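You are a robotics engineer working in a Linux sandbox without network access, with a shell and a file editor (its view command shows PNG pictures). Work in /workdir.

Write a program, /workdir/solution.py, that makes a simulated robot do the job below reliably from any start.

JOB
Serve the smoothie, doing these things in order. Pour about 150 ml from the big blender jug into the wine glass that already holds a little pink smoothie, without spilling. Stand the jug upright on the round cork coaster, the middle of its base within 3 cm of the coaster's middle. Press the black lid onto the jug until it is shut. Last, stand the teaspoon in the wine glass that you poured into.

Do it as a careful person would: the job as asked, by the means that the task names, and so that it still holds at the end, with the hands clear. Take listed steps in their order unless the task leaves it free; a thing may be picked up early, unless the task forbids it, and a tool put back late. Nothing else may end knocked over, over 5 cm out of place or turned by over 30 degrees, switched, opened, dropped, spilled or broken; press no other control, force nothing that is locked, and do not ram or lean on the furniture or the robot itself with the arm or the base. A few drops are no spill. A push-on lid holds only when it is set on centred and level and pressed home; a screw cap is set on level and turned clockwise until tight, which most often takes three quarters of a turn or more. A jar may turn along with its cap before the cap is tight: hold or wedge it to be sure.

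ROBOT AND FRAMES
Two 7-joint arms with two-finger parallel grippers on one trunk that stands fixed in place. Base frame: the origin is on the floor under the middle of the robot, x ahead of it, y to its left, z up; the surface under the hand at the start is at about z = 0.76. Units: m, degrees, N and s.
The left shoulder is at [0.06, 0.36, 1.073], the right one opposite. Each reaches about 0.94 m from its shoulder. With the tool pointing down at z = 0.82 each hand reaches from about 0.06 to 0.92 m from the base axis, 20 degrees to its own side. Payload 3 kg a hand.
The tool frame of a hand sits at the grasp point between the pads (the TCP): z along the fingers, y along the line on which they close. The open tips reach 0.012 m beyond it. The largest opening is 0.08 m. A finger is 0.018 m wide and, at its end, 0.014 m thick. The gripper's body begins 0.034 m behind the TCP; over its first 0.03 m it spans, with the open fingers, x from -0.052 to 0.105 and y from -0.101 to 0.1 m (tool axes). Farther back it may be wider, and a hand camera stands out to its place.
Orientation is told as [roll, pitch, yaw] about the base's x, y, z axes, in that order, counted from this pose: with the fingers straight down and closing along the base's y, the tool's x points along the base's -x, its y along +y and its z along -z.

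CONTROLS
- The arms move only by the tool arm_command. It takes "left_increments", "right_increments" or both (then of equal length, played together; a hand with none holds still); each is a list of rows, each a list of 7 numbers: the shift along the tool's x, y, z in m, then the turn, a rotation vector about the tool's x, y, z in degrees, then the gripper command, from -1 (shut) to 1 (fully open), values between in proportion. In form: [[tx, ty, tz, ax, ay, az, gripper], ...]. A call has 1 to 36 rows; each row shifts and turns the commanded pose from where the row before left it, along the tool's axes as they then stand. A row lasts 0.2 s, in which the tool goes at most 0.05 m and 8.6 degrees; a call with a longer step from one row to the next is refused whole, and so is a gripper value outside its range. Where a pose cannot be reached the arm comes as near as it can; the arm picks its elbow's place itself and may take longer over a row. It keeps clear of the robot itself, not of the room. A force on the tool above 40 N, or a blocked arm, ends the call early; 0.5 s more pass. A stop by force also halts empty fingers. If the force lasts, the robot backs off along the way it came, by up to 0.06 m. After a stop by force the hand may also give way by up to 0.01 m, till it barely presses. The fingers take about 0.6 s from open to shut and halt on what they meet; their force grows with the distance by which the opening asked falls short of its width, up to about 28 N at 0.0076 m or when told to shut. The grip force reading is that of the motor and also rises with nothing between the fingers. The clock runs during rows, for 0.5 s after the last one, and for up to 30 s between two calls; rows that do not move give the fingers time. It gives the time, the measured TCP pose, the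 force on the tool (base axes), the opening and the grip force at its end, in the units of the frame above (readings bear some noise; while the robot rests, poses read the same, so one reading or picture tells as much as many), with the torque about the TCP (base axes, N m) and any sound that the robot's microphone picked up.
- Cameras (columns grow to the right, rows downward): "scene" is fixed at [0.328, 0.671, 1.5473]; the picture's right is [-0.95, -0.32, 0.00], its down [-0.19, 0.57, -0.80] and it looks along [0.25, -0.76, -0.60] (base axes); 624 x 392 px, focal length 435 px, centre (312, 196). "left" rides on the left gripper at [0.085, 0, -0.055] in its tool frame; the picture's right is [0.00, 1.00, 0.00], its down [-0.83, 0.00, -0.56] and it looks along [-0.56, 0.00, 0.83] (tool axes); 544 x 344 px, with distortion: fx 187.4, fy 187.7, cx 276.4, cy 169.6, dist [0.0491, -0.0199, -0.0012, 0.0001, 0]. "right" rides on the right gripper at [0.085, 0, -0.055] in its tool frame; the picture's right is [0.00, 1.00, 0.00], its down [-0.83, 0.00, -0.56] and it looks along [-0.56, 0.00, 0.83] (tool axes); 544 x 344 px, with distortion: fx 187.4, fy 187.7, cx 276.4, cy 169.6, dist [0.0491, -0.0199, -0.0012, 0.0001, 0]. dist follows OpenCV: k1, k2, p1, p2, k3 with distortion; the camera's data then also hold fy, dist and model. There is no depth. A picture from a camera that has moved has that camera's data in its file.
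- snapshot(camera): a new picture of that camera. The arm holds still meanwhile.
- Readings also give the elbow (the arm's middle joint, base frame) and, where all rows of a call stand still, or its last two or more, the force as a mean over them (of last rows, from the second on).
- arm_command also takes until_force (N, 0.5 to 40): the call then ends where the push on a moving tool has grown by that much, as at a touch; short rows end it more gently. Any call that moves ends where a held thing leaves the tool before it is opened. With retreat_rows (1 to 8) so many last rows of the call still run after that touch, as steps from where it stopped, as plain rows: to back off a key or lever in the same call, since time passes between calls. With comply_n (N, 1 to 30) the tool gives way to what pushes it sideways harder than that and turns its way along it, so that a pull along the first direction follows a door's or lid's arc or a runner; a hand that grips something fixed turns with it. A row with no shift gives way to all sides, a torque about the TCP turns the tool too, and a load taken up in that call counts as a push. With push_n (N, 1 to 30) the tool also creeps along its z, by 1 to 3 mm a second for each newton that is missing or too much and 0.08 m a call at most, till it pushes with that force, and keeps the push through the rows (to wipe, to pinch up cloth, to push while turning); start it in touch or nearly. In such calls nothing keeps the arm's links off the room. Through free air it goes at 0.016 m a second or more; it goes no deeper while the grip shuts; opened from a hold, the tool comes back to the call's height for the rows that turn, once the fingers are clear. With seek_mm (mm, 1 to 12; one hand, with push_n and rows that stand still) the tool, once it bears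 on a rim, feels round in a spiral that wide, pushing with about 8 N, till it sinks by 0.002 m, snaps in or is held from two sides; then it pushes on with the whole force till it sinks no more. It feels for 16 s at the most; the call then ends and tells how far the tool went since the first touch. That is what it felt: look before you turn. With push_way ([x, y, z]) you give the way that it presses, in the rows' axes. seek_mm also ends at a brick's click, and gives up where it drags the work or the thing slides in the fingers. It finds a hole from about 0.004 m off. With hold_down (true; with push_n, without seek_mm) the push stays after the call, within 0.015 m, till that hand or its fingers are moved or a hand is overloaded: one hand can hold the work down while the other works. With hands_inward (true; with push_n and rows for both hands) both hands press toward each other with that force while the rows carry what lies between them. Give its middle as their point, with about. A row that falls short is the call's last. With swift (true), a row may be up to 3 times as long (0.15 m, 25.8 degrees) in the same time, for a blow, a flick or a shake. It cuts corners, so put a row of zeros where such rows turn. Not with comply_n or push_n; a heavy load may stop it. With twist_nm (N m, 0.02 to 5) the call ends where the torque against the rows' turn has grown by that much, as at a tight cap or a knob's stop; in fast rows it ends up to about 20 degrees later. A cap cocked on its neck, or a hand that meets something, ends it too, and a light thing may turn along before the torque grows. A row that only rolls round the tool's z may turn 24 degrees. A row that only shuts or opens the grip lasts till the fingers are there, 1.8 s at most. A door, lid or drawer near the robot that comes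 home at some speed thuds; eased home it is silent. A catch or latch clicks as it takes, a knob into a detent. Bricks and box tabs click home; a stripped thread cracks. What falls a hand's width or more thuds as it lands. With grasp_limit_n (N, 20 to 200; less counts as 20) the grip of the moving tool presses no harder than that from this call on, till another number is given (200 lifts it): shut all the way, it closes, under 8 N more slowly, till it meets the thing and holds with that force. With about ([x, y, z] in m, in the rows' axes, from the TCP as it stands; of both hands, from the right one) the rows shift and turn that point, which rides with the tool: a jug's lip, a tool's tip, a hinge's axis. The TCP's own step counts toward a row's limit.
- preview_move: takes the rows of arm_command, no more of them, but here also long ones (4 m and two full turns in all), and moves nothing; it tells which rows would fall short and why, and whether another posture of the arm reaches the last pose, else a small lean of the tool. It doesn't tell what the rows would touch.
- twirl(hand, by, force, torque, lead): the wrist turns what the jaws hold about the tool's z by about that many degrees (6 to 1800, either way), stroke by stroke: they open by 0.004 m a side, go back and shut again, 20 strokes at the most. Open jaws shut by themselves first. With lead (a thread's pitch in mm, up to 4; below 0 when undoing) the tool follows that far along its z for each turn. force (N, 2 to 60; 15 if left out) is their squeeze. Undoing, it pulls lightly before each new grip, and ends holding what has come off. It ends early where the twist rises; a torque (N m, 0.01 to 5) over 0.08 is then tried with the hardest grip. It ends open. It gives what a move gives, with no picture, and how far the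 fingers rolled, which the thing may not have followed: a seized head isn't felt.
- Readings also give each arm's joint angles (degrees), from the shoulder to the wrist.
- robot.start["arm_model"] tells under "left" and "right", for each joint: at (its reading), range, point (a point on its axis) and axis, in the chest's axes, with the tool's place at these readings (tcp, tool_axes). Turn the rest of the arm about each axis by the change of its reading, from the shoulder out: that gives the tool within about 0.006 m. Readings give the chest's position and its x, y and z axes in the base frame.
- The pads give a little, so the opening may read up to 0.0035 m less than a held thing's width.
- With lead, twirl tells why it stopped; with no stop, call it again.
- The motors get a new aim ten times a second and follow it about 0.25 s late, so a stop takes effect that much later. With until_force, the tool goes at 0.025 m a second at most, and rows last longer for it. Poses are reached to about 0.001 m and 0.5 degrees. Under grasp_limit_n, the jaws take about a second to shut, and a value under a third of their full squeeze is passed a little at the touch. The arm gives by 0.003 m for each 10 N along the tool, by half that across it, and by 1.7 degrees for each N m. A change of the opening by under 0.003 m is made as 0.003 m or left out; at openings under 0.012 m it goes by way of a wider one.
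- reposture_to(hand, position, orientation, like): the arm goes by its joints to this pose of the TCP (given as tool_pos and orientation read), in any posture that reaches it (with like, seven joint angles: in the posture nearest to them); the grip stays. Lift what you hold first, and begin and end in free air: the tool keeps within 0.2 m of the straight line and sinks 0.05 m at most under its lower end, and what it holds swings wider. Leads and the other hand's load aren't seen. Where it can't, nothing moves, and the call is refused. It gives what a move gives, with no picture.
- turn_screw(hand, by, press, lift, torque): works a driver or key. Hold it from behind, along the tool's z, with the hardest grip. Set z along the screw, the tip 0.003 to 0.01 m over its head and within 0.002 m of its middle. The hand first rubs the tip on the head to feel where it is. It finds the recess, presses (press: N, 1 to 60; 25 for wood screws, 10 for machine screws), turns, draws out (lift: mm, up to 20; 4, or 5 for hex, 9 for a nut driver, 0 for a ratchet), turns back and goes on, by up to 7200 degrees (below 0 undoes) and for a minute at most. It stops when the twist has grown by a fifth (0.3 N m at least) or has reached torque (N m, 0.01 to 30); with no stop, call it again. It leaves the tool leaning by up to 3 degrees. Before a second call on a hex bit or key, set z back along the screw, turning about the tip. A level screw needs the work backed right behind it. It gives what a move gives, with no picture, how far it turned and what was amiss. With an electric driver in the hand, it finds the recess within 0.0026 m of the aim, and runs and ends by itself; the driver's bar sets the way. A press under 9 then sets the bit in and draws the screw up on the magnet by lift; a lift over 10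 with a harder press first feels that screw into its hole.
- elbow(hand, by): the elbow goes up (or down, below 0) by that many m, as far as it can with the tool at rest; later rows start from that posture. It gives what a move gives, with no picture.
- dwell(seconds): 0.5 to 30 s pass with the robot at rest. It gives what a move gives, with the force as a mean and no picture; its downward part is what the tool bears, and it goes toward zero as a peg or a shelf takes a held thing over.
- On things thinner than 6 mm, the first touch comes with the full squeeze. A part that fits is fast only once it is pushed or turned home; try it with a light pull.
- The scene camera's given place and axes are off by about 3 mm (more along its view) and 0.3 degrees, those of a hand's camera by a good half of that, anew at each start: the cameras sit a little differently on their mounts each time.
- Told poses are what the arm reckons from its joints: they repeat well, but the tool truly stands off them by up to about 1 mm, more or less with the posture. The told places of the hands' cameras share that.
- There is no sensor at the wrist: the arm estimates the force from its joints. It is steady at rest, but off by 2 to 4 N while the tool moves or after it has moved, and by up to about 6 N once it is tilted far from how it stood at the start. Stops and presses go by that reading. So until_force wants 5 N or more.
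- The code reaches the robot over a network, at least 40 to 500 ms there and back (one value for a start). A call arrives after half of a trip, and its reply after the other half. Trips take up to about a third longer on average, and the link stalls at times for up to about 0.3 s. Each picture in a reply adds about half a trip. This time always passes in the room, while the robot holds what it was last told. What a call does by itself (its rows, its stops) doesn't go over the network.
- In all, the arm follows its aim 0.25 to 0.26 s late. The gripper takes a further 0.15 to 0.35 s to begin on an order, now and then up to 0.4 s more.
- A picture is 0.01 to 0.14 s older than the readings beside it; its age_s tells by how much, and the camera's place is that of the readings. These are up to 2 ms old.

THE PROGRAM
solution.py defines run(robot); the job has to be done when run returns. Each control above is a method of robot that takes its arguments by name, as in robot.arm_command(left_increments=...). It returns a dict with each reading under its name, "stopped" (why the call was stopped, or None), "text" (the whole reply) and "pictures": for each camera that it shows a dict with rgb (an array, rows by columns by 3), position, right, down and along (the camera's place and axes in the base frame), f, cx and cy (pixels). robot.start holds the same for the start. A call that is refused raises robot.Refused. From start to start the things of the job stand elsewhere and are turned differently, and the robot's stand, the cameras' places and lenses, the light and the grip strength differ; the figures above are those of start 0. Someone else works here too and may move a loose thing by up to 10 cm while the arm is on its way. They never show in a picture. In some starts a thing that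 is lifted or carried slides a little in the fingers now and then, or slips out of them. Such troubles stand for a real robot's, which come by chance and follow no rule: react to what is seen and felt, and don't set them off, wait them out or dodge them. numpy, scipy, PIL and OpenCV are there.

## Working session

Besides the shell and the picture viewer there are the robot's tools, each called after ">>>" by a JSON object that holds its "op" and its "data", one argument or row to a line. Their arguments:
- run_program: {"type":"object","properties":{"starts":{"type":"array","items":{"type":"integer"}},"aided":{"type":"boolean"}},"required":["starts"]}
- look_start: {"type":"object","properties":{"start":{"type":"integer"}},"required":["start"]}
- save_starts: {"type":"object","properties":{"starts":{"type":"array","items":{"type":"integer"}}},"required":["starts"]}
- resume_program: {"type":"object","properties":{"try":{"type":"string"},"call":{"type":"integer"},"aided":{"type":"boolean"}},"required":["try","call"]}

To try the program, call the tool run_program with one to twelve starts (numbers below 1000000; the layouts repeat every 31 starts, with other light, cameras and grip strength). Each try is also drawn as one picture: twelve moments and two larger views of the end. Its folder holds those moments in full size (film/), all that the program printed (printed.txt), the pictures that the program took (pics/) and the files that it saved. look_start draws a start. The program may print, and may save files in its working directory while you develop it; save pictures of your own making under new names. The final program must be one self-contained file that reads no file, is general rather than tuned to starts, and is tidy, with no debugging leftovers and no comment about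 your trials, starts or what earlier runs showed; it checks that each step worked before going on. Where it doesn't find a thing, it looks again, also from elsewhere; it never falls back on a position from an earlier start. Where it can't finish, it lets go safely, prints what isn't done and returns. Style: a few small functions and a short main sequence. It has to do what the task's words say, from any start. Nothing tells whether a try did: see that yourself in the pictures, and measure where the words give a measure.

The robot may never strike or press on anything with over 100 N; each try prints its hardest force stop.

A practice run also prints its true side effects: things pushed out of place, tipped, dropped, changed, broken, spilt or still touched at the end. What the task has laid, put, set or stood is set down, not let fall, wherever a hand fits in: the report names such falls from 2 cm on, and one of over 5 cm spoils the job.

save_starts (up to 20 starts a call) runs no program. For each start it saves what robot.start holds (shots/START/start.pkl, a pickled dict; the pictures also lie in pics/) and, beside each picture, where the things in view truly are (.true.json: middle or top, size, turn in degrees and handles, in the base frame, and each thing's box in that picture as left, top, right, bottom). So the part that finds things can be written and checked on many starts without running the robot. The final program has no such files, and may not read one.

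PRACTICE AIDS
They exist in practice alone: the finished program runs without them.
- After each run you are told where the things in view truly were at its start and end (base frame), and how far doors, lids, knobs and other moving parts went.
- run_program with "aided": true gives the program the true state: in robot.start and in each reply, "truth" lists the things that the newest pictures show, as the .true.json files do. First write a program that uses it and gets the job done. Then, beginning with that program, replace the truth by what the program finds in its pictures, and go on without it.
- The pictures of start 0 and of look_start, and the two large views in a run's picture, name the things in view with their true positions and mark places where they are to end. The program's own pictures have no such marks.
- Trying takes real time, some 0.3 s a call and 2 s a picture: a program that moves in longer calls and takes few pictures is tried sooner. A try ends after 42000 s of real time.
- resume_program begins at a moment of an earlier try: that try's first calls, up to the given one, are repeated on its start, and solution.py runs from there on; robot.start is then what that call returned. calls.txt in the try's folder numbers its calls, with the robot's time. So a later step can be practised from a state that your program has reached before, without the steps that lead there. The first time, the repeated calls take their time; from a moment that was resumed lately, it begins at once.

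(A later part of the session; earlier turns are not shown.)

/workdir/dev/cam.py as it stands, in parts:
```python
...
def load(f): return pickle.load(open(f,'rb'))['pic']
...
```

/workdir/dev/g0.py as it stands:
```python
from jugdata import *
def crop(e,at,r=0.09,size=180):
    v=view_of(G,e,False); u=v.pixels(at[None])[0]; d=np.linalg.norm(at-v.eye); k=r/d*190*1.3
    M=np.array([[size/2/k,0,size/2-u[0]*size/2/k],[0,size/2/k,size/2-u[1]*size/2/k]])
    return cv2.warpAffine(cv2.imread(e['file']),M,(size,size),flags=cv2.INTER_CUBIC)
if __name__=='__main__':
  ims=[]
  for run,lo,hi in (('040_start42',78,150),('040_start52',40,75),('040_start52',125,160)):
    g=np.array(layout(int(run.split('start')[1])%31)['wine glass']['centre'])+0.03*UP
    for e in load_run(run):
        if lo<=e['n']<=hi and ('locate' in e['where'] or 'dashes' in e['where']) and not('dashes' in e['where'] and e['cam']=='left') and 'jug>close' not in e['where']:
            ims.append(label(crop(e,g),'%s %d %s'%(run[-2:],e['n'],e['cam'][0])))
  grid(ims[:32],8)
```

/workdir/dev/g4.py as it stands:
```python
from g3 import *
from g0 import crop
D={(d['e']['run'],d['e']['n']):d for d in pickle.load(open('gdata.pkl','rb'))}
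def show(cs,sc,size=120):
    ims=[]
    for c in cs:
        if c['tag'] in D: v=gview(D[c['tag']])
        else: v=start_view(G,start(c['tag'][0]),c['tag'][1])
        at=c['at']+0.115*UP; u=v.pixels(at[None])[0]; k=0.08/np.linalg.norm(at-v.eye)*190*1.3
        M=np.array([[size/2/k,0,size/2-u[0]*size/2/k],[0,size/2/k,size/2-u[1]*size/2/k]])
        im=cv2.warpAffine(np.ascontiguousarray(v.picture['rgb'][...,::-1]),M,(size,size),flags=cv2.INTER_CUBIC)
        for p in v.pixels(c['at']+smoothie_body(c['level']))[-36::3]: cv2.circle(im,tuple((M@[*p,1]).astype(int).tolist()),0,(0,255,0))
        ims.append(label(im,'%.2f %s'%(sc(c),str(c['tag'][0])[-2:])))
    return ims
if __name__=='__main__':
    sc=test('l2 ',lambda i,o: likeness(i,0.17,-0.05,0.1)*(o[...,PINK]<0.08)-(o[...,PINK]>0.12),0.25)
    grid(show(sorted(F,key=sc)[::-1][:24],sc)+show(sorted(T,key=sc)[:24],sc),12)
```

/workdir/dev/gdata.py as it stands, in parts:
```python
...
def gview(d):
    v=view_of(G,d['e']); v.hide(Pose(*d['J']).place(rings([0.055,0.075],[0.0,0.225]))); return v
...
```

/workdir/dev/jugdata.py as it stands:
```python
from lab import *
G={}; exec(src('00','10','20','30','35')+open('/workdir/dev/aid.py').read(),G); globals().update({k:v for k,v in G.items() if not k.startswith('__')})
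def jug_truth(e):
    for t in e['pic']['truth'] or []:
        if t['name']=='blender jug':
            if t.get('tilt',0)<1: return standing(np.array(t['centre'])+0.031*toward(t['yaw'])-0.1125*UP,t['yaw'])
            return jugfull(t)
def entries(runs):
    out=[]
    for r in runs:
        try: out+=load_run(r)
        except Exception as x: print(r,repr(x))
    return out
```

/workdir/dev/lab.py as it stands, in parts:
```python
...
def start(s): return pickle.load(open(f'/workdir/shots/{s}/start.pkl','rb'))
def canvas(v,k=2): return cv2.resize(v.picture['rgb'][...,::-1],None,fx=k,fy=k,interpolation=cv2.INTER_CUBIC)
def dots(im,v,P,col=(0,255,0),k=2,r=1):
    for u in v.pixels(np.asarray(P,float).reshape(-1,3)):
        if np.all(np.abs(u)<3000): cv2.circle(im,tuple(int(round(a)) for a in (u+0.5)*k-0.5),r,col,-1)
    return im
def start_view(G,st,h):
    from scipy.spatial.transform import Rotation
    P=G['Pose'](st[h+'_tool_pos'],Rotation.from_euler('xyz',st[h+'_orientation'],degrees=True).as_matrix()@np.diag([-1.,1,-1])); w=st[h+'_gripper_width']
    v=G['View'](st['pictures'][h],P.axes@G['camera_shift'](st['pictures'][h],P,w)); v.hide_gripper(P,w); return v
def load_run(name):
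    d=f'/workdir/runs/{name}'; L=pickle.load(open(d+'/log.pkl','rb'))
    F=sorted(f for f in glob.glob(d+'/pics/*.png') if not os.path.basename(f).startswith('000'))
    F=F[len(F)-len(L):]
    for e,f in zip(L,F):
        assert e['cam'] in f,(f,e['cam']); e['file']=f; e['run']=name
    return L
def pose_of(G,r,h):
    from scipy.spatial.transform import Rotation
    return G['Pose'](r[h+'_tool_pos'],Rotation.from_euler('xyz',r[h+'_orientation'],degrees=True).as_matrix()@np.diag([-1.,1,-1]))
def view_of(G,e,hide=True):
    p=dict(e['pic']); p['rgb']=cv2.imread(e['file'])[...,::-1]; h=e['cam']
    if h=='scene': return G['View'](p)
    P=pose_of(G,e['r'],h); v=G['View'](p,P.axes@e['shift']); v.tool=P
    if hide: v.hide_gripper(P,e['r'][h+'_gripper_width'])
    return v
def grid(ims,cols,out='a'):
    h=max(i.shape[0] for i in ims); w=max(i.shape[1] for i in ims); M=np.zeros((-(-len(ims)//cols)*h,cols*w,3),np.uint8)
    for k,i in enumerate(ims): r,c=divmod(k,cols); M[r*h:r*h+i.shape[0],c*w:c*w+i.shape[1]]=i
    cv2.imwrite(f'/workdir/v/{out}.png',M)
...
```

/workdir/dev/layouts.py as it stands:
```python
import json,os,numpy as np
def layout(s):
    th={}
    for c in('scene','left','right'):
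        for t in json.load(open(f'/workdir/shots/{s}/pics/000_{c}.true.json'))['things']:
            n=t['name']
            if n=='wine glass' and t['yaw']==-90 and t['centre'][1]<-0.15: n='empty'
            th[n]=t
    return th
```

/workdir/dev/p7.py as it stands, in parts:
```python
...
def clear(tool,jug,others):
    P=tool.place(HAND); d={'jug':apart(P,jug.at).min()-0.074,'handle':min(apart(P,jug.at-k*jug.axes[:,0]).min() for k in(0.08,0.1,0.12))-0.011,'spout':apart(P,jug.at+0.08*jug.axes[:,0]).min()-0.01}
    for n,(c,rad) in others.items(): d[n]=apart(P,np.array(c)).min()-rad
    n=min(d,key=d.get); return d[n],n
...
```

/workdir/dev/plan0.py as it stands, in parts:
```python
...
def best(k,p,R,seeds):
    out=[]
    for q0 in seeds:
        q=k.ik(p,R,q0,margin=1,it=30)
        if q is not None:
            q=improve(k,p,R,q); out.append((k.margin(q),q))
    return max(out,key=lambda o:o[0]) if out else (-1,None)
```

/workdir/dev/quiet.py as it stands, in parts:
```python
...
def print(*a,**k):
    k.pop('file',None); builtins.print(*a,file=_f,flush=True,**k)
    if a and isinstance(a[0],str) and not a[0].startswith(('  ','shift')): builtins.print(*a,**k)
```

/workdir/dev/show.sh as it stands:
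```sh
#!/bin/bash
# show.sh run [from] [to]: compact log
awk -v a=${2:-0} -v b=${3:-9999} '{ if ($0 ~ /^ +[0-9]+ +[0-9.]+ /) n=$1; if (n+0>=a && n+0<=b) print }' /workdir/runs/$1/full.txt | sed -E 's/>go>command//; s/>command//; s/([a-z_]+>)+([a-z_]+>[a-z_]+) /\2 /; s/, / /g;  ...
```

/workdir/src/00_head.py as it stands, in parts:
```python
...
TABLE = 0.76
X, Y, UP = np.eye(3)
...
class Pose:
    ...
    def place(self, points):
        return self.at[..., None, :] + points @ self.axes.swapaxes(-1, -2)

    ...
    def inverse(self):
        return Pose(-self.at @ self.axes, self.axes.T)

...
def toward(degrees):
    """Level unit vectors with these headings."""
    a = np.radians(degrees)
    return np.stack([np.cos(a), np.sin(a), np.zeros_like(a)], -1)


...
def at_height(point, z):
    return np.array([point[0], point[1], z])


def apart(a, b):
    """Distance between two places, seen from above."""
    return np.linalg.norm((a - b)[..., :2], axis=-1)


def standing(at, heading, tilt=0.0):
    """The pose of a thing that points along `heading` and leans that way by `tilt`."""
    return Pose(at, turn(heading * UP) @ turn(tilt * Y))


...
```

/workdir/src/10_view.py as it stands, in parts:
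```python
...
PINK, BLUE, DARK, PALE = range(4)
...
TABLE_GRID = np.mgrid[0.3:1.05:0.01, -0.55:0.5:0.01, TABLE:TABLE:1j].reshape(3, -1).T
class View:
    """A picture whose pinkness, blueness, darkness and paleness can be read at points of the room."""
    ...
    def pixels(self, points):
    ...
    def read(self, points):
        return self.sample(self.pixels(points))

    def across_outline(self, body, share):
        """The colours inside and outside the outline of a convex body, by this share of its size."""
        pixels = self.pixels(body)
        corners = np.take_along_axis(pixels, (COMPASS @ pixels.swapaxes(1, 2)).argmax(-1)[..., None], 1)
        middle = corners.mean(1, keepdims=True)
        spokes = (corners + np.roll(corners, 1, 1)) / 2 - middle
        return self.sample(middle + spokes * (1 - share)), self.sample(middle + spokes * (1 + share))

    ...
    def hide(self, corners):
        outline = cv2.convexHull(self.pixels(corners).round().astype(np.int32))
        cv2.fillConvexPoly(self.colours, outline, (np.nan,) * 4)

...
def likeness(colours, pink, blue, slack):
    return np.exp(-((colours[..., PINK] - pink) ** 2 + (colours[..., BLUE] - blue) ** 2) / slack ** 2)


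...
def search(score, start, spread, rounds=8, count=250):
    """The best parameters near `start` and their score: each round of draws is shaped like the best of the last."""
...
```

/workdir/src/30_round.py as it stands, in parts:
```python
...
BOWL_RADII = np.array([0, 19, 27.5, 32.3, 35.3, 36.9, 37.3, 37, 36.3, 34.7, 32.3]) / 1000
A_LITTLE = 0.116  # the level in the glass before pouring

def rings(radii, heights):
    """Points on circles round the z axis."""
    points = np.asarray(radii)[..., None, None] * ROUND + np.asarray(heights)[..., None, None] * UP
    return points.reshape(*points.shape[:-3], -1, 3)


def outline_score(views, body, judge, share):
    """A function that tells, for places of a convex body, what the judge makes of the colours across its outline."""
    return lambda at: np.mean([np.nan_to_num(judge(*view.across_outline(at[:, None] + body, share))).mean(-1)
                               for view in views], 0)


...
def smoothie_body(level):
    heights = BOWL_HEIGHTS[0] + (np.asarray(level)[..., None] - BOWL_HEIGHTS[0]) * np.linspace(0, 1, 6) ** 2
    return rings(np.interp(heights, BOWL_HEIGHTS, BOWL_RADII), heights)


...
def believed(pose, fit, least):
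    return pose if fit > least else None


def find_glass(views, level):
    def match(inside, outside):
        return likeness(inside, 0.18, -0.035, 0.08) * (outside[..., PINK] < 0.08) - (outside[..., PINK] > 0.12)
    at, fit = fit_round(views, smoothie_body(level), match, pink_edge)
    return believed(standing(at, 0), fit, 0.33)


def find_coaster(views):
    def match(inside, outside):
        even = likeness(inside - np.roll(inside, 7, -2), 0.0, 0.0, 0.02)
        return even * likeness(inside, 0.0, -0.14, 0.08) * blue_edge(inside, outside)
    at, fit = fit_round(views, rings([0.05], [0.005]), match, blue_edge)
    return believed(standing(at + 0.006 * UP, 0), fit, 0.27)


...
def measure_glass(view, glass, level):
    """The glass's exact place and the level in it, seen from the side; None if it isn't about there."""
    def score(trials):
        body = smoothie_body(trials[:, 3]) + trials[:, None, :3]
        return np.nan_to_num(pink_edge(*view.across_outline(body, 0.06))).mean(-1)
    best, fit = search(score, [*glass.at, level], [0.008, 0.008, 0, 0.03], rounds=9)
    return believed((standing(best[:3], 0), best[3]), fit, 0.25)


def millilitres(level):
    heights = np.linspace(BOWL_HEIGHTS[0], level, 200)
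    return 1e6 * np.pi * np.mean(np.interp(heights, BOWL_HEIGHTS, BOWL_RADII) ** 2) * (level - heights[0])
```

View /workdir/v/a.png

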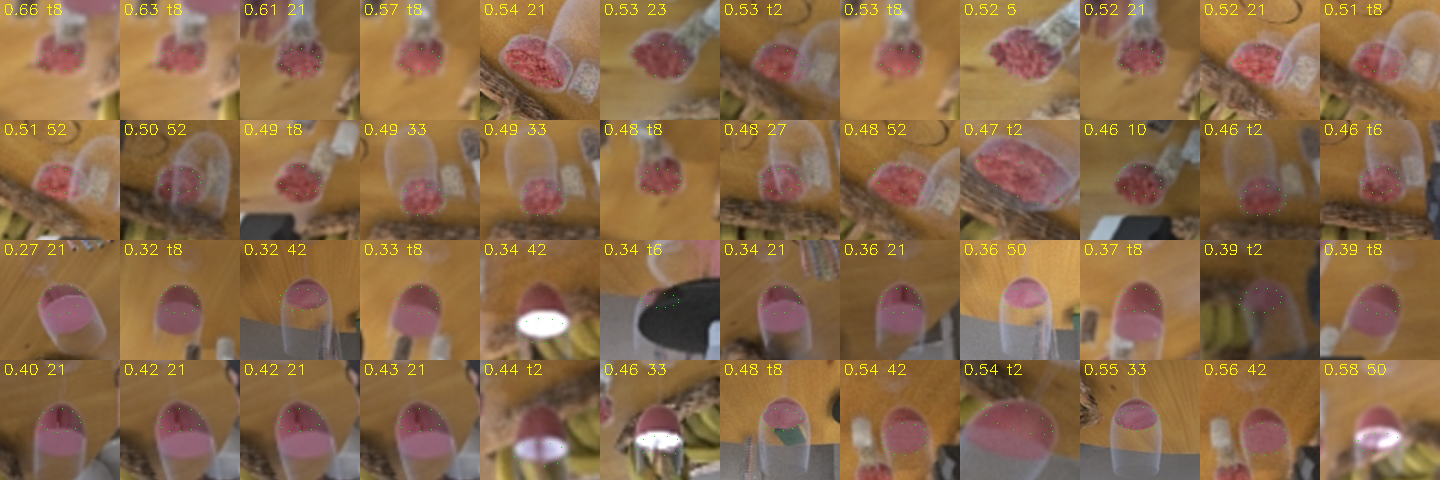

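```bash
cd /workdir/dev; cat > g5.py <<'E'
from g3 import *
D={(d['e']['run'],d['e']['n']):d for d in pickle.load(open('gdata.pkl','rb'))}
V={}
def view(tag):
    if tag not in V:
        if len(V)>3: V.clear()
        V[tag]=gview(D[tag]) if tag in D else start_view(G,start(tag[0]),tag[1])
    return V[tag]
bad=lambda c: str(c['tag'][0])[:3]=='027' and c['tag'][1]>110
R=[]
for c in C:
    true=c['err']<0.02
    if bad(c) or (true and np.isnan(c['S'][0.25][1]).mean()>0.25) or (not true and c['err']<0.04): continue
    i,o=c['S'][0.25]; ring=np.nan_to_num((i[:,PINK]>0.08)*1.*(o[:,PINK]<0.08)-(o[:,PINK]>0.12)).mean()
    if ring<0.25 and not true: continue
    v=view(c['tag']); raw=View(v.picture)
    white=np.median(raw.colours[-20:,200:340].reshape(-1,4),0)
    deep=np.nanmedian(c['S'][0.6][0],0)
    bowl=outline_score([v],smoothie_body(0.2),blue_edge,0.12)(c['at'][None])[0]
    R.append([true,c['level'],ring,deep[0],deep[1],white[0],white[1],bowl,c['dist']])
R=np.array(R); np.save('gr.npy',R)
import matplotlib; matplotlib.use('Agg'); import matplotlib.pyplot as P
fig,ax=P.subplots(1,4,figsize=(18,4.5)); col=np.where(R[:,0]>0,np.where(R[:,1]>0.12,'c','b'),'r')
f=R[:,3]/2+R[:,4]; w=R[:,5]/2+R[:,6]
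ax[0].scatter(R[:,3],f,c=col,s=8); ax[0].set_title('P vs f'); ax[1].scatter(w,f,c=col,s=8); ax[1].set_title('white f vs f'); ax[2].scatter(R[:,2],f,c=col,s=8); ax[2].set_title('ring vs f'); ax[3].scatter(R[:,7],f,c=col,s=8); ax[3].set_title('bowl vs f')
P.tight_layout(); P.savefig('/workdir/v/a.png',dpi=80)
E
OMP_NUM_THREADS=1 python3 g5.py 2>&1 | grep -v -i warn
```

```text
Traceback (most recent call last):
  File "/workdir/dev/g5.py", line 22, in <module>
    import matplotlib; matplotlib.use('Agg'); import matplotlib.pyplot as P
    ^^^^^^^^^^^^^^^^^
ModuleNotFoundError: No module named 'matplotlib'
```

```bash
cd /workdir/dev; cat > plot.py <<'E'
from lab import *
def scatter(x,y,col,title,size=360):
    im=np.full((size,size,3),255,np.uint8); ok=np.isfinite(x)&np.isfinite(y); x,y,col=x[ok],y[ok],np.asarray(col)[ok]
    (x0,x1),(y0,y1)=np.percentile(x,[0.2,99.8]),np.percentile(y,[0.2,99.8])
    for a,b,c in zip(x,y,col): cv2.circle(im,(int(20+(a-x0)/(x1-x0)*(size-40)),int(size-20-(b-y0)/(y1-y0)*(size-50))),2,tuple(map(int,c)),-1)
    cv2.putText(im,'%s x %.2f..%.2f y %.3f..%.3f'%(title,x0,x1,y0,y1),(3,14),0,0.42,(0,0,0),1); return im
E
cat > g6.py <<'E'
from plot import *
R=np.load('gr.npy'); col=[(0,0,255) if not r[0] else (200,200,0) if r[1]>0.12 else (255,0,0) for r in R]
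f=R[:,3]/2+R[:,4]; w=R[:,5]/2+R[:,6]
grid([scatter(R[:,3],f,col,'P,f'),scatter(w,f,col,'w,f'),scatter(R[:,2],f,col,'ring,f'),scatter(R[:,7],f,col,'bowl,f')],4)
E
python3 g6.py
```

```text
(no output)
```

View /workdir/v/a.png

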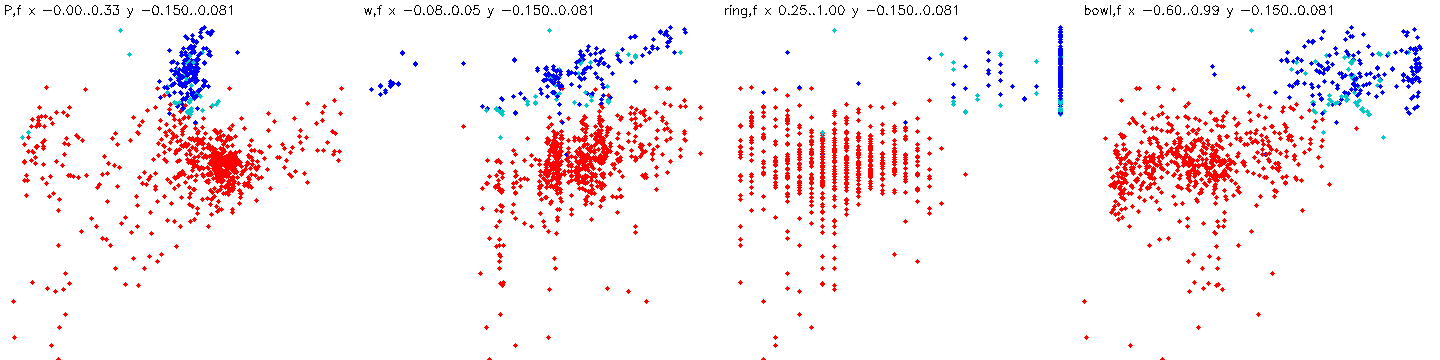

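```bash
cd /workdir/dev; sed -i 's/^    R.append(\[true/    c["bowl"]=bowl; c["true"]=true; K.append(c)\n    R.append([true/; s/^R=\[\]/R=[]; K=[]/; /matplotlib/,$d' g5.py; echo "pickle.dump(K,open('gk.pkl','wb'))" >> g5.py; OMP_NUM_THREADS=1 python3 g5.py 2>&1 | grep -v -i warn; cat > g7.py <<'E'
from g3 import *
from g4 import show
K=pickle.load(open('gk.pkl','rb')); T=[c for c in K if c['true']]; F=[c for c in K if not c['true']]
def ev(name,f,sh,wb):
    sc=lambda c: (1-wb)*np.nan_to_num(f(*c['S'][sh])).mean()+wb*c['bowl']
    t=np.array([sc(c) for c in T]); x=np.sort([sc(c) for c in F])[::-1]
    print(name,sh,wb,'true',np.sort(t)[[0,2,4,8,16,40]].round(2),'false',x[[0,1,2,5,10]].round(2),'true below max false',(t<x[0]+0.05).sum(),len(t)); return sc
fs={'ring':lambda i,o:(i[...,PINK]>0.08)*1.*(o[...,PINK]<0.08)-(o[...,PINK]>0.12),
 'l2':lambda i,o: likeness(i,0.17,-0.04,0.1)*(o[...,PINK]<0.08)-(o[...,PINK]>0.12),
 'l3':lambda i,o: likeness(i,0.16,-0.03,0.12)*(o[...,PINK]<0.08)-(o[...,PINK]>0.12),
 'ed':lambda i,o: likeness(i,0.17,-0.04,0.1)*np.tanh((i-o)[...,PINK]/0.05)-(o[...,PINK]>0.12),
 'bg':lambda i,o:((i[...,PINK]>0.08)&(i[...,PINK]/2+i[...,BLUE]>-0.01))*1.*(o[...,PINK]<0.08)-(o[...,PINK]>0.12)}
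for n,f in fs.items():
    for sh in(0.2,0.25,0.3):
        for wb in(0.3,0.45): ev(n,f,sh,wb)
sc=ev('l2',fs['l2'],0.25,0.35)
grid(show(sorted(F,key=sc)[::-1][:12],sc)+show(sorted(T,key=sc)[:12],sc),12)
E
OMP_NUM_THREADS=1 python3 g7.py 2>&1 | grep -v -i warn
```

```text
ring 0.2 0.3 true [0.2  0.27 0.36 0.51 0.65 0.79] false [0.55 0.5  0.5  0.48 0.47] true below max false 11 238
ring 0.2 0.45 true [0.21 0.26 0.34 0.47 0.61 0.72] false [0.53 0.49 0.46 0.45 0.44] true below max false 13 238
ring 0.25 0.3 true [0.29 0.35 0.38 0.55 0.69 0.79] false [0.58 0.52 0.52 0.51 0.5 ] true below max false 13 238
ring 0.25 0.45 true [0.26 0.33 0.35 0.53 0.64 0.72] false [0.56 0.52 0.48 0.47 0.46] true below max false 15 238
ring 0.3 0.3 true [0.36 0.4  0.47 0.61 0.68 0.8 ] false [0.6  0.56 0.55 0.53 0.53] true below max false 12 238
ring 0.3 0.45 true [0.31 0.34 0.43 0.54 0.62 0.72] false [0.57 0.55 0.51 0.5  0.48] true below max false 17 238
l2 0.2 0.3 true [0.19 0.26 0.29 0.41 0.52 0.63] false [0.48 0.41 0.39 0.38 0.37] true below max false 17 238
l2 0.2 0.45 true [0.21 0.27 0.28 0.37 0.52 0.6 ] false [0.47 0.41 0.4  0.39 0.38] true below max false 17 238
l2 0.25 0.3 true [0.3  0.31 0.36 0.46 0.54 0.68] false [0.51 0.43 0.41 0.41 0.4 ] true below max false 18 238
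l2 0.25 0.45 true [0.26 0.29 0.33 0.42 0.53 0.64] false [0.5  0.42 0.42 0.4  0.4 ] true below max false 19 238
l2 0.3 0.3 true [0.31 0.37 0.45 0.47 0.57 0.71] false [0.51 0.46 0.45 0.43 0.41] true below max false 14 238
l2 0.3 0.45 true [0.29 0.31 0.37 0.44 0.55 0.67] false [0.5  0.44 0.44 0.43 0.41] true below max false 17 238
l3 0.2 0.3 true [0.23 0.32 0.36 0.49 0.57 0.69] false [0.5  0.46 0.45 0.44 0.42] true below max false 15 238
l3 0.2 0.45 true [0.24 0.31 0.34 0.44 0.54 0.65] false [0.49 0.47 0.46 0.44 0.41] true below max false 17 238
l3 0.25 0.3 true [0.33 0.38 0.42 0.51 0.59 0.72] false [0.52 0.47 0.47 0.46 0.44] true below max false 15 238
l3 0.25 0.45 true [0.31 0.35 0.37 0.48 0.54 0.67] false [0.51 0.48 0.47 0.46 0.43] true below max false 18 238
l3 0.3 0.3 true [0.38 0.43 0.49 0.53 0.59 0.74] false [0.53 0.5  0.48 0.48 0.46] true below max false 14 238
l3 0.3 0.45 true [0.34 0.36 0.4  0.49 0.56 0.69] false [0.51 0.5  0.48 0.47 0.44] true below max false 17 238
ed 0.2 0.3 true [0.25 0.29 0.31 0.43 0.52 0.61] false [0.48 0.42 0.41 0.39 0.37] true below max false 17 238
ed 0.2 0.45 true [0.24 0.27 0.28 0.35 0.51 0.6 ] false [0.47 0.4  0.4  0.38 0.37] true below max false 18 238
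ed 0.25 0.3 true [0.28 0.33 0.41 0.45 0.56 0.67] false [0.52 0.45 0.45 0.43 0.41] true below max false 18 238
ed 0.25 0.45 true [0.26 0.29 0.36 0.41 0.53 0.64] false [0.51 0.43 0.42 0.41 0.4 ] true below max false 19 238
ed 0.3 0.3 true [0.29 0.35 0.44 0.51 0.58 0.71] false [0.53 0.49 0.47 0.46 0.44] true below max false 15 238
ed 0.3 0.45 true [0.27 0.3  0.42 0.46 0.55 0.66] false [0.51 0.46 0.44 0.42 0.42] true below max false 17 238
bg 0.2 0.3 true [0.05 0.22 0.27 0.32 0.45 0.61] false [0.53 0.5  0.47 0.44 0.42] true below max false 33 238
bg 0.2 0.45 true [0.07 0.23 0.29 0.38 0.49 0.6 ] false [0.51 0.46 0.44 0.42 0.4 ] true below max false 34 238
bg 0.25 0.3 true [0.1  0.29 0.33 0.45 0.53 0.68] false [0.55 0.51 0.5  0.49 0.46] true below max false 21 238
bg 0.25 0.45 true [0.11 0.25 0.33 0.44 0.53 0.65] false [0.53 0.46 0.46 0.45 0.43] true below max false 27 238
bg 0.3 0.3 true [0.16 0.36 0.37 0.47 0.61 0.7 ] false [0.55 0.53 0.52 0.51 0.49] true below max false 15 238
bg 0.3 0.45 true [0.16 0.33 0.39 0.44 0.55 0.68] false [0.53 0.5  0.48 0.46 0.44] true below max false 18 238
l2 0.25 0.35 true [0.29 0.3  0.36 0.46 0.54 0.67] false [0.5  0.42 0.41 0.4  0.39] true below max false 18 238
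```

View /workdir/v/a.png

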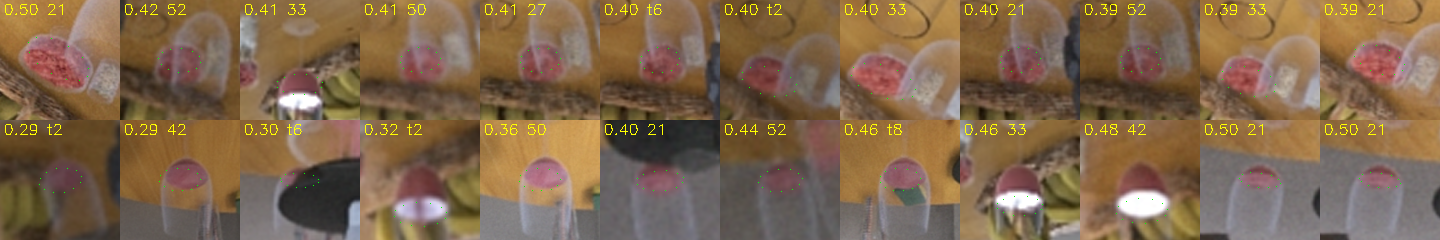

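```bash
cd /workdir/dev; cat > g8.py <<'E'
from g3 import *
ims=[]
for run in sorted(os.listdir('/workdir/runs')):
    if int(run[:3])<27 or run[:3] in('028','029') or not os.path.exists(f'/workdir/runs/{run}/log.pkl'): continue
    L=[e for e in load_run(run) if 'dashes' in e['where'] and e['cam']=='right']
    if not L: continue
    g=standing(at_height(layout(int(run.split('start')[1])%31)['wine glass']['centre'],TABLE),0); out=[]
    for e in (L[0],L[-1]):
        v=view_of(G,e); G['believed']=lambda p,f,l:(p,f); (p,lv),fit=measure_glass(v,g,0.116 if e is L[0] else 0.155)
        i,o=v.across_outline(p.at[None,None]+smoothie_body(lv),0.25); ring=np.nan_to_num((i[...,PINK]>0.08)*1.*(o[...,PINK]<0.08)-(o[...,PINK]>0.12)).mean()
        out.append('lv %.4f ml %.0f fit %.2f ring %.2f err %s'%(lv,millilitres(lv),fit,ring,((p.at-g.at)*1000).round()[:2]))
        if run in('040_start42','040_start50','040_start52','039_start33'):
            im=canvas(v,6); dots(im,v,p.at+smoothie_body(lv)[-36:],k=6); u=(v.pixels((p.at+0.13*UP)[None])[0]*6).astype(int); ims.append(im[u[1]-150:u[1]+150,u[0]-150:u[0]+150])
            if e is L[0]: out.append(str(i[0,::4,0].round(2)))
    print(run,' | '.join(out))
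grid(ims,4)
E
OMP_NUM_THREADS=1 python3 g8.py 2>&1 | grep -v -i warn
```

```text
037_start2 lv 0.1176 ml 44 fit 0.33 ring 1.00 err [-0.  2.] | lv 0.1529 ml 189 fit 0.44 ring 1.00 err [-0.  1.]
039_start33 lv 0.1180 ml 45 fit 0.36 ring 1.00 err [ 1. -0.] | [0.16 0.17 0.2  0.19 0.17 0.14 0.14 0.17 0.15] | lv 0.1536 ml 192 fit 0.48 ring 1.00 err [ 0. -1.]
039_start42 lv 0.1180 ml 45 fit 0.32 ring 1.00 err [ 0. -0.] | lv 0.1535 ml 192 fit 0.44 ring 1.00 err [-0. -1.]
040_start42 lv 0.1182 ml 46 fit 0.32 ring 1.00 err [0. 0.] | [0.14 0.14 0.18 0.17 0.17 0.18 0.16 0.17 0.16] | lv 0.1528 ml 189 fit 0.44 ring 1.00 err [ 0. -1.]
040_start50 lv 0.1183 ml 46 fit 0.31 ring 1.00 err [1. 2.] | [0.13 0.13 0.18 0.18 0.17 0.17 0.16 0.16 0.15] | lv 0.1539 ml 193 fit 0.43 ring 1.00 err [1. 1.]
040_start52 lv 0.1176 ml 44 fit 0.23 ring 1.00 err [ 0. -0.] | [0.15 0.14 0.13 0.16 0.16 0.15 0.15 0.17 0.15] | lv 0.2009 ml 373 fit 0.22 ring 0.39 err [-1. -3.]
040_start59 lv 0.1188 ml 48 fit 0.37 ring 1.00 err [-1.  2.] | lv 0.1528 ml 189 fit 0.49 ring 1.00 err [-2.  2.]
```

View /workdir/v/a.png

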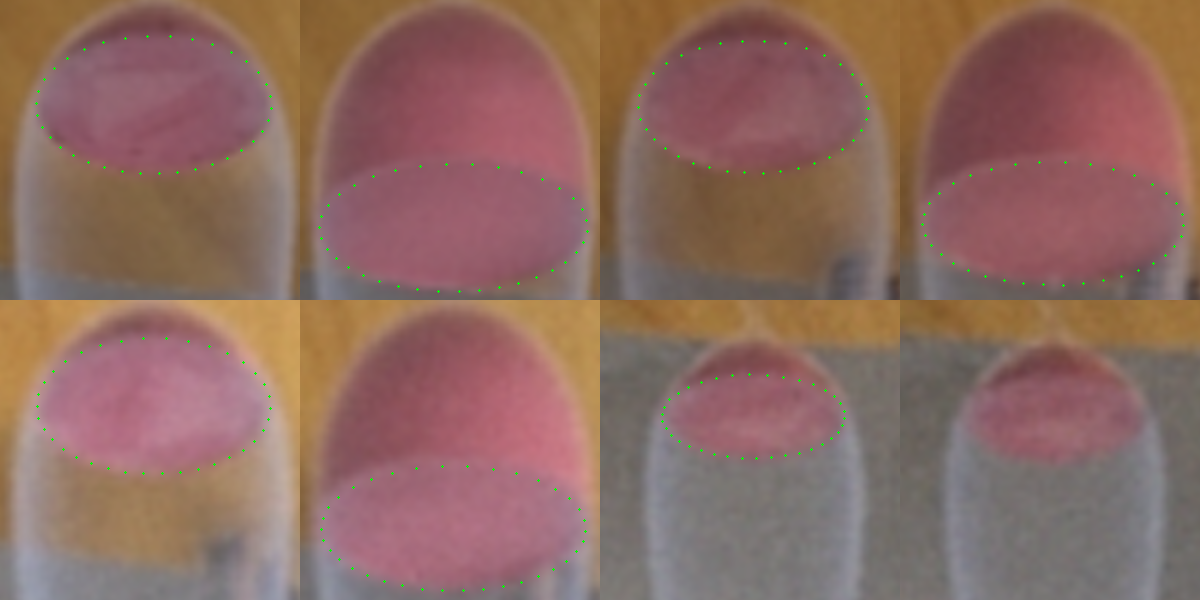

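```bash
cd /workdir && python3 - <<'E'
def sub(f,a,b):
    s=open(f).read(); assert s.count(a)==1,(f,a,s.count(a)); open(f,'w').write(s.replace(a,b))
def cut(f,a,b,new):
    s=open(f).read(); i=s.index(a); j=s.index(b,i); open(f,'w').write(s[:i]+new+s[j:])
R='src/30_round.py'
sub(R,'A_LITTLE = 0.116','A_LITTLE = 0.118')
cut(R,'def find_glass(views','def find_coaster','''def pink_spot(inside, outside):
    return likeness(inside, 0.16, -0.03, 0.12) * (outside[..., PINK] < 0.08) - (outside[..., PINK] > 0.12)


def find_glass(views, level):
    """The glass: a spot of the smoothie's colour and shape, in a clear bowl, which red fruit lacks."""
    spot = outline_score(views, smoothie_body(level), pink_spot, 0.3)
    bowl = outline_score(views, smoothie_body(0.2), blue_edge, 0.12)

    def score(places):
        return 0.75 * spot(places) + 0.25 * bowl(places)
    rough = TABLE_GRID[score(TABLE_GRID).argmax()]
    at = search(outline_score(views, smoothie_body(level), pink_edge, 0.07), rough, [0.01, 0.01, 0], count=100)[0]
    return believed(standing(at, 0), score(at[None])[0], 0.55)


''')
sub(R,'''    best, fit = search(score, [*glass.at, level], [0.008, 0.008, 0, 0.03], rounds=9)
    return believed((standing(best[:3], 0), best[3]), fit, 0.25)
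''','''    *at, level = search(score, [*glass.at, level], [0.008, 0.008, 0, 0.03], rounds=9)[0]
    fit = outline_score([view], smoothie_body(level), pink_spot, 0.25)(np.array([at]))[0]
    return believed((standing(at, 0), level), fit, 0.55)
''')
E
cd dev; cat > g9.py <<'E'
from gdata import *
G['believed']=lambda p,f,l:(p,f)
D=pickle.load(open('gdata.pkl','rb')); R=[]
def one(v,g,lv,tag):
    vis=1-np.isnan(v.across_outline(g[None,None]+smoothie_body(lv),0.3)[1]).mean()
    p,f=find_glass([v],lv); v.hide(g+rings([0.05,0.05],[0.08,0.2])); q,x=find_glass([v],lv)
    R.append((tag,vis,f,apart(p.at,g),x,lv))
for d in D[int(sys.argv[1])::2]:
    e=d['e']; lv=0.153 if d['level']>0.12 else 0.118
    if e['run'][:3]=='027' and e['n']>60: continue
    one(gview(d),d['g'],lv,(e['run'],e['n']))
for s in sorted(map(int,os.listdir('/workdir/shots')))[int(sys.argv[1])::2]:
    st=start(s); L=layout(s%31); t=L['blender jug']; J=standing(np.array(t['centre'])+0.031*toward(t['yaw'])-0.1125*UP,t['yaw'])
    for h in('left','right'):
        v=start_view(G,st,h); v.hide(J.place(rings([0.055,0.075],[0.0,0.225]))); one(v,at_height(L['wine glass']['centre'],TABLE),0.118,(s,h))
pickle.dump(R,open('g9_%s.pkl'%sys.argv[1],'wb'))
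E
cat > g10.py <<'E'
from lab import *
R=pickle.load(open('g9_0.pkl','rb'))+pickle.load(open('g9_1.pkl','rb'))
V=[r for r in R if r[1]>0.9]; f=np.array([r[2] if r[3]<0.02 else 0 for r in V]); print(len(V),np.percentile(f,[2,5,10,25,50]).round(2),(f<0.55).sum())
print('false',np.sort([r[4] for r in R])[::-1][:8].round(2),'wrong wins',[(r[0],round(r[2],2)) for r in R if r[3]>0.02 and r[2]>0.45])
print('err',np.percentile([r[3] for r in V if r[2]>0.55],[50,90,99,100]).round(4))
for r in V:
    if r[2]<0.6 or r[3]>0.02: print(r[0],'fit %.2f err %.3f'%r[2:4],r[5])
E
(OMP_NUM_THREADS=1 python3 g9.py 0 & OMP_NUM_THREADS=1 python3 g9.py 1; wait) 2>&1 | grep -v -i warn; python3 g10.py
```

```text
162 [0.57 0.75 0.77 0.84 0.89] 4
false [0.58 0.58 0.54 0.54 0.53 0.52 0.51 0.51] wrong wins [(('037_start2', 68), np.float32(0.48)), (('037_start2', 109), np.float32(0.58)), (('039_start33', 115), np.float32(0.54)), (('039_start42', 108), np.float32(0.51)), (('040_start42', 135), np.float32(0.48)), (('040_start52', 8), np.float32(0.47)), (('040_start52', 80), np.float32(0.52)), (('030_start15', 3), np.float32(0.45)), (('030_start27', 3), np.float32(0.49)), (('037_start2', 107), np.float32(0.53)), (('039_start33', 74), np.float32(0.46)), (('039_start33', 113), np.float32(0.53)), (('040_start50', 141), np.float32(0.51)), (('040_start59', 154), np.float32(0.47))]
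err [0.002  0.004  0.0077 0.009 ]
('037_start2', 147) fit 0.41 err 0.011 0.153
('039_start33', 241) fit 0.46 err 0.009 0.153
('038_start2', 39) fit 0.54 err 0.007 0.118
('040_start42', 165) fit 0.48 err 0.005 0.153
```

```bash
cd /workdir && sed -i 's/score(at\[None\])\[0\], 0.55)/score(at[None])[0], 0.65)/' src/30_round.py && grep -n "0.65)" src/30_round.py; cd dev; cat > l1.py <<'E'
from jugdata import *
for run in sys.argv[1:]:
  for e in load_run(run):
    if e['where'].endswith('shut_jug') and e['cam']=='left':
        T=pose_of(G,e['r'],'left'); J=jug_truth(e)
        for t in e['pic']['truth']:
            if t['name']=='blender lid':
                k=np.array(t['handles'][0]); print(run,e['n'],'knob in tool',T.inverse().place(k[None])[0].round(4),'tilt',t['tilt'],'tool',T.at,'h %.0f'%T.heading,'tooltilt %.1f'%(180-T.tilt),'jug',J and J.at)
E
OMP_NUM_THREADS=1 python3 l1.py 039_start33 040_start50 040_start59; cd ..; W=150 dev/show.sh 040_start59 170 192;  W=150 dev/show.sh 040_start59 254 285 | grep -v -E "press_lid>|rise"
```

```text
62:    return believed(standing(at, 0), score(at[None])[0], 0.65)
039_start33 168 knob in tool [-0.0021  0.0004 -0.0013] tilt 0 tool [ 0.4669 -0.0034  1.0637] h -0 tooltilt 0.3 jug [ 0.4644 -0.0043  0.7665]
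040_start50 184 knob in tool [-0.0003 -0.001   0.0001] tilt 0 tool [0.4937 0.09   1.0641] h 0 tooltilt 0.2 jug [0.4903 0.0874 0.7665]
040_start59 178 knob in tool [-0.0033  0.0006  0.0014] tilt 0 tool [ 0.4617 -0.0186  1.0654] h 0 tooltilt 0.2 jug [ 0.4637 -0.0231  0.7665]
040_start59 260 knob in tool [-0.0024  0.0004  0.0008] tilt 0 tool [ 0.4666 -0.0204  1.0648] h -0 tooltilt 0.6 jug [ 0.4673 -0.0235  0.7665]
  170 295.4 shut_jug>take_lid l 1 p [0.5255 0.3018 0.8741] q [-1 7 8 143 -2 30 9] F [-0.9 0.2 1.7] w 0.08 0.0  
  171 299.3 take_lid>feel l 16 p [0.5254 0.3013 0.7959] q [0 20 6 142 -6 18 12] F [-0.8 1.1 1.4] w 0.08 0.1  
  172 301.1 take>jaws l 1 p [0.5255 0.3013 0.7963] q [0 20 6 142 -6 18 12] F [-1.1 1.1 1.2] w 0.0394 41.2  
  173 303.5 take_lid>rise l 8 p [0.5253 0.3013 1.1005] q [-1 -15 8 130 2 65 5] F [-0.2 1.7 -1.8] w 0.0394 40.7  
  174 306.5 approach>carry l 10 p [0.4629 -0.0211 1.0653] q [14 2 30 118 -1 61 44] F [-1.8 1.3 -0.8] w 0.039 40.4  
      find_jug fit 0.61  [ 0.462 -0.019  0.766] -58
  176 308.8 approach>carry l 2 p [0.4617 -0.0186 1.0654] q [14 1 30 118 -1 61 44] F [1.0 1.1 -1.1] w 0.039 40.8  
      find_jug fit 0.60  [ 0.462 -0.019  0.766] -57
LID hold [-0.0029  0.0001  0.0363]
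  179 311.2 attempt>shut_jug><genexpr>>press_lid>carry l 1 p [0.4589 -0.019 1.035] q [14 3 30 121 -2 57 45] F [-0.6 2.6 0.3] w 0.039 40.9  
  180 313.3 attempt>shut_jug><genexpr>>press_lid>feel l 6 p [0.4607 -0.0192 1.013] q [14 5 29 122 -3 54 45] F [-0.2 1.7 1.4] w 0.039 41.4 STOP 6 (left
  181 317.0 attempt>shut_jug><genexpr>>press_lid l 15 p [0.4614 -0.02 1.0132] q [15 5 29 122 -3 53 46] F [-1.9 4.6 29.0] w 0.039 41.1  
LID sunk 0.0123 [ 0.0024 -0.0011 -0.0121] 
  182 318.0 attempt>shut_jug><genexpr>>press_lid>rise l 1 p [0.4603 -0.0192 1.0213] q [15 4 29 122 -3 55 45] F [0.1 1.7 -2.6] w 0.039 41.2  
  183 319.0 attempt>shut_jug><genexpr>>press_lid>rise l 1 p [0.4613 -0.0195 1.0365] q [14 3 29 121 -1 56 44] F [-1.7 0.3 0.2] w 0.039 41.0  
  184 321.3 attempt>shut_jug><genexpr>>press_lid>feel l 7 p [0.4623 -0.0194 1.0135] q [15 5 29 122 -3 53 46] F [-1.1 2.0 2.4] w 0.0387 40.7 STOP 7 (le
  185 325.1 attempt>shut_jug><genexpr>>press_lid l 15 p [0.4633 -0.0202 1.0132] q [15 5 29 122 -4 53 46] F [-3.2 3.2 27.7] w 0.0387 40.9  
LID sunk 0.0118 [ 0.0016 -0.0013 -0.012 ] 
  186 326.2 attempt>shut_jug><genexpr>>press_lid>rise l 1 p [0.4626 -0.0188 1.0226] q [15 4 29 121 -2 55 45] F [-1.0 2.1 -0.8] w 0.0387 40.4  
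  187 327.2 attempt>shut_jug><genexpr>>press_lid>rise l 1 p [0.4641 -0.0204 1.0358] q [15 3 29 120 -3 56 45] F [-0.4 2.3 -2.3] w 0.0387 40.9  
  188 328.2 attempt>shut_jug><genexpr>>press_lid>carry l 1 p [0.4601 -0.0166 1.0362] q [15 3 29 121 -2 57 45] F [-0.8 1.1 -1.3] w 0.0387 41.5  
  189 329.9 attempt>shut_jug><genexpr>>press_lid>feel l 7 p [0.4609 -0.0165 1.0275] q [15 4 29 121 -3 56 46] F [0.9 2.8 0.6] w 0.0384 41.1 STOP 4 (lef
LID sunk -0.0022 [0.0002 0.0002 0.0022] 
  190 330.9 attempt>shut_jug><genexpr>>press_lid>carry l 1 p [0.4574 -0.016 1.0347] q [15 2 29 121 -1 57 44] F [1.3 1.6 -1.6] w 0.0384 41.2  
  191 332.3 attempt>shut_jug><genexpr>>press_lid>feel l 6 p [0.4579 -0.0161 1.0283] q [15 3 29 122 -1 56 44] F [1.3 1.5 0.0] w 0.0384 41.1 STOP 3 (lef
LID sunk -0.0030 [-0.0002  0.0002  0.003 ] 
  192 333.3 attempt>shut_jug><genexpr>>press_lid>carry l 1 p [0.4559 -0.0191 1.0347] q [15 2 29 122 -1 56 44] F [0.9 2.1 -1.3] w 0.0384 41.5  
  254 440.7 take>jaws l 1 p [0.5251 0.299 0.7948] q [1 20 6 142 -6 18 12] F [-1.4 0.5 2.0] w 0.039 40.3  
  256 446.0 approach>carry l 10 p [0.463 -0.0204 1.0623] q [14 2 29 118 -1 61 44] F [0.2 2.5 0.1] w 0.039 41.2  
      find_jug fit 0.60  [ 0.466 -0.02   0.766] -57
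  258 448.1 approach>carry l 2 p [0.4666 -0.0204 1.0648] q [14 2 29 117 -2 61 44] F [-0.3 1.7 -0.9] w 0.039 41.1  
      find_jug fit 0.60  [ 0.466 -0.02   0.766] -58
LID hold [-0.0035 -0.0002  0.0348]
LID sunk 0.0031 [ 0.0004 -0.0002 -0.0031] 
  266 460.2 attempt>shut_jug><genexpr>>press_lid l 15 p [0.4669 -0.021 1.0101] q [15 6 29 122 -4 53 46] F [-1.7 1.8 29.3] w 0.0381 40.5  
LID sunk 0.0090 [ 0.0016 -0.0015 -0.0137] 
LID sunk -0.0004 [0.0004 0.     0.0004] 
LID sunk -0.0002 [0.0005 0.0006 0.0002] 
LID sunk -0.0002 [-0.0001  0.0007  0.0002] 
LID sunk -0.0002 [ 0.0004 -0.0005  0.0002] 
  283 483.9 attempt>shut_jug><genexpr>>press_lid l 15 p [0.4662 -0.0241 1.0106] q [16 6 28 121 -4 53 46] F [0.8 2.8 29.3] w 0.0381 40.5  HEARD snap
LID sunk 0.0120 [ 0.0022 -0.0019 -0.0132] snap
  284 486.2 attempt>shut_jug>_let2>let_go>jaws l 1 p [0.4663 -0.0241 1.0109] q [16 6 28 121 -4 53 46] F [-0.2 2.7 0.7] w 0.08 0.2  
  285 487.8 attempt>shut_jug>_let2>let_go l 4 p [0.464 -0.0224 1.0651] q [16 2 28 117 -1 61 44] F [-0.2 0.5 -2.1] w 0.08 0.0  
```

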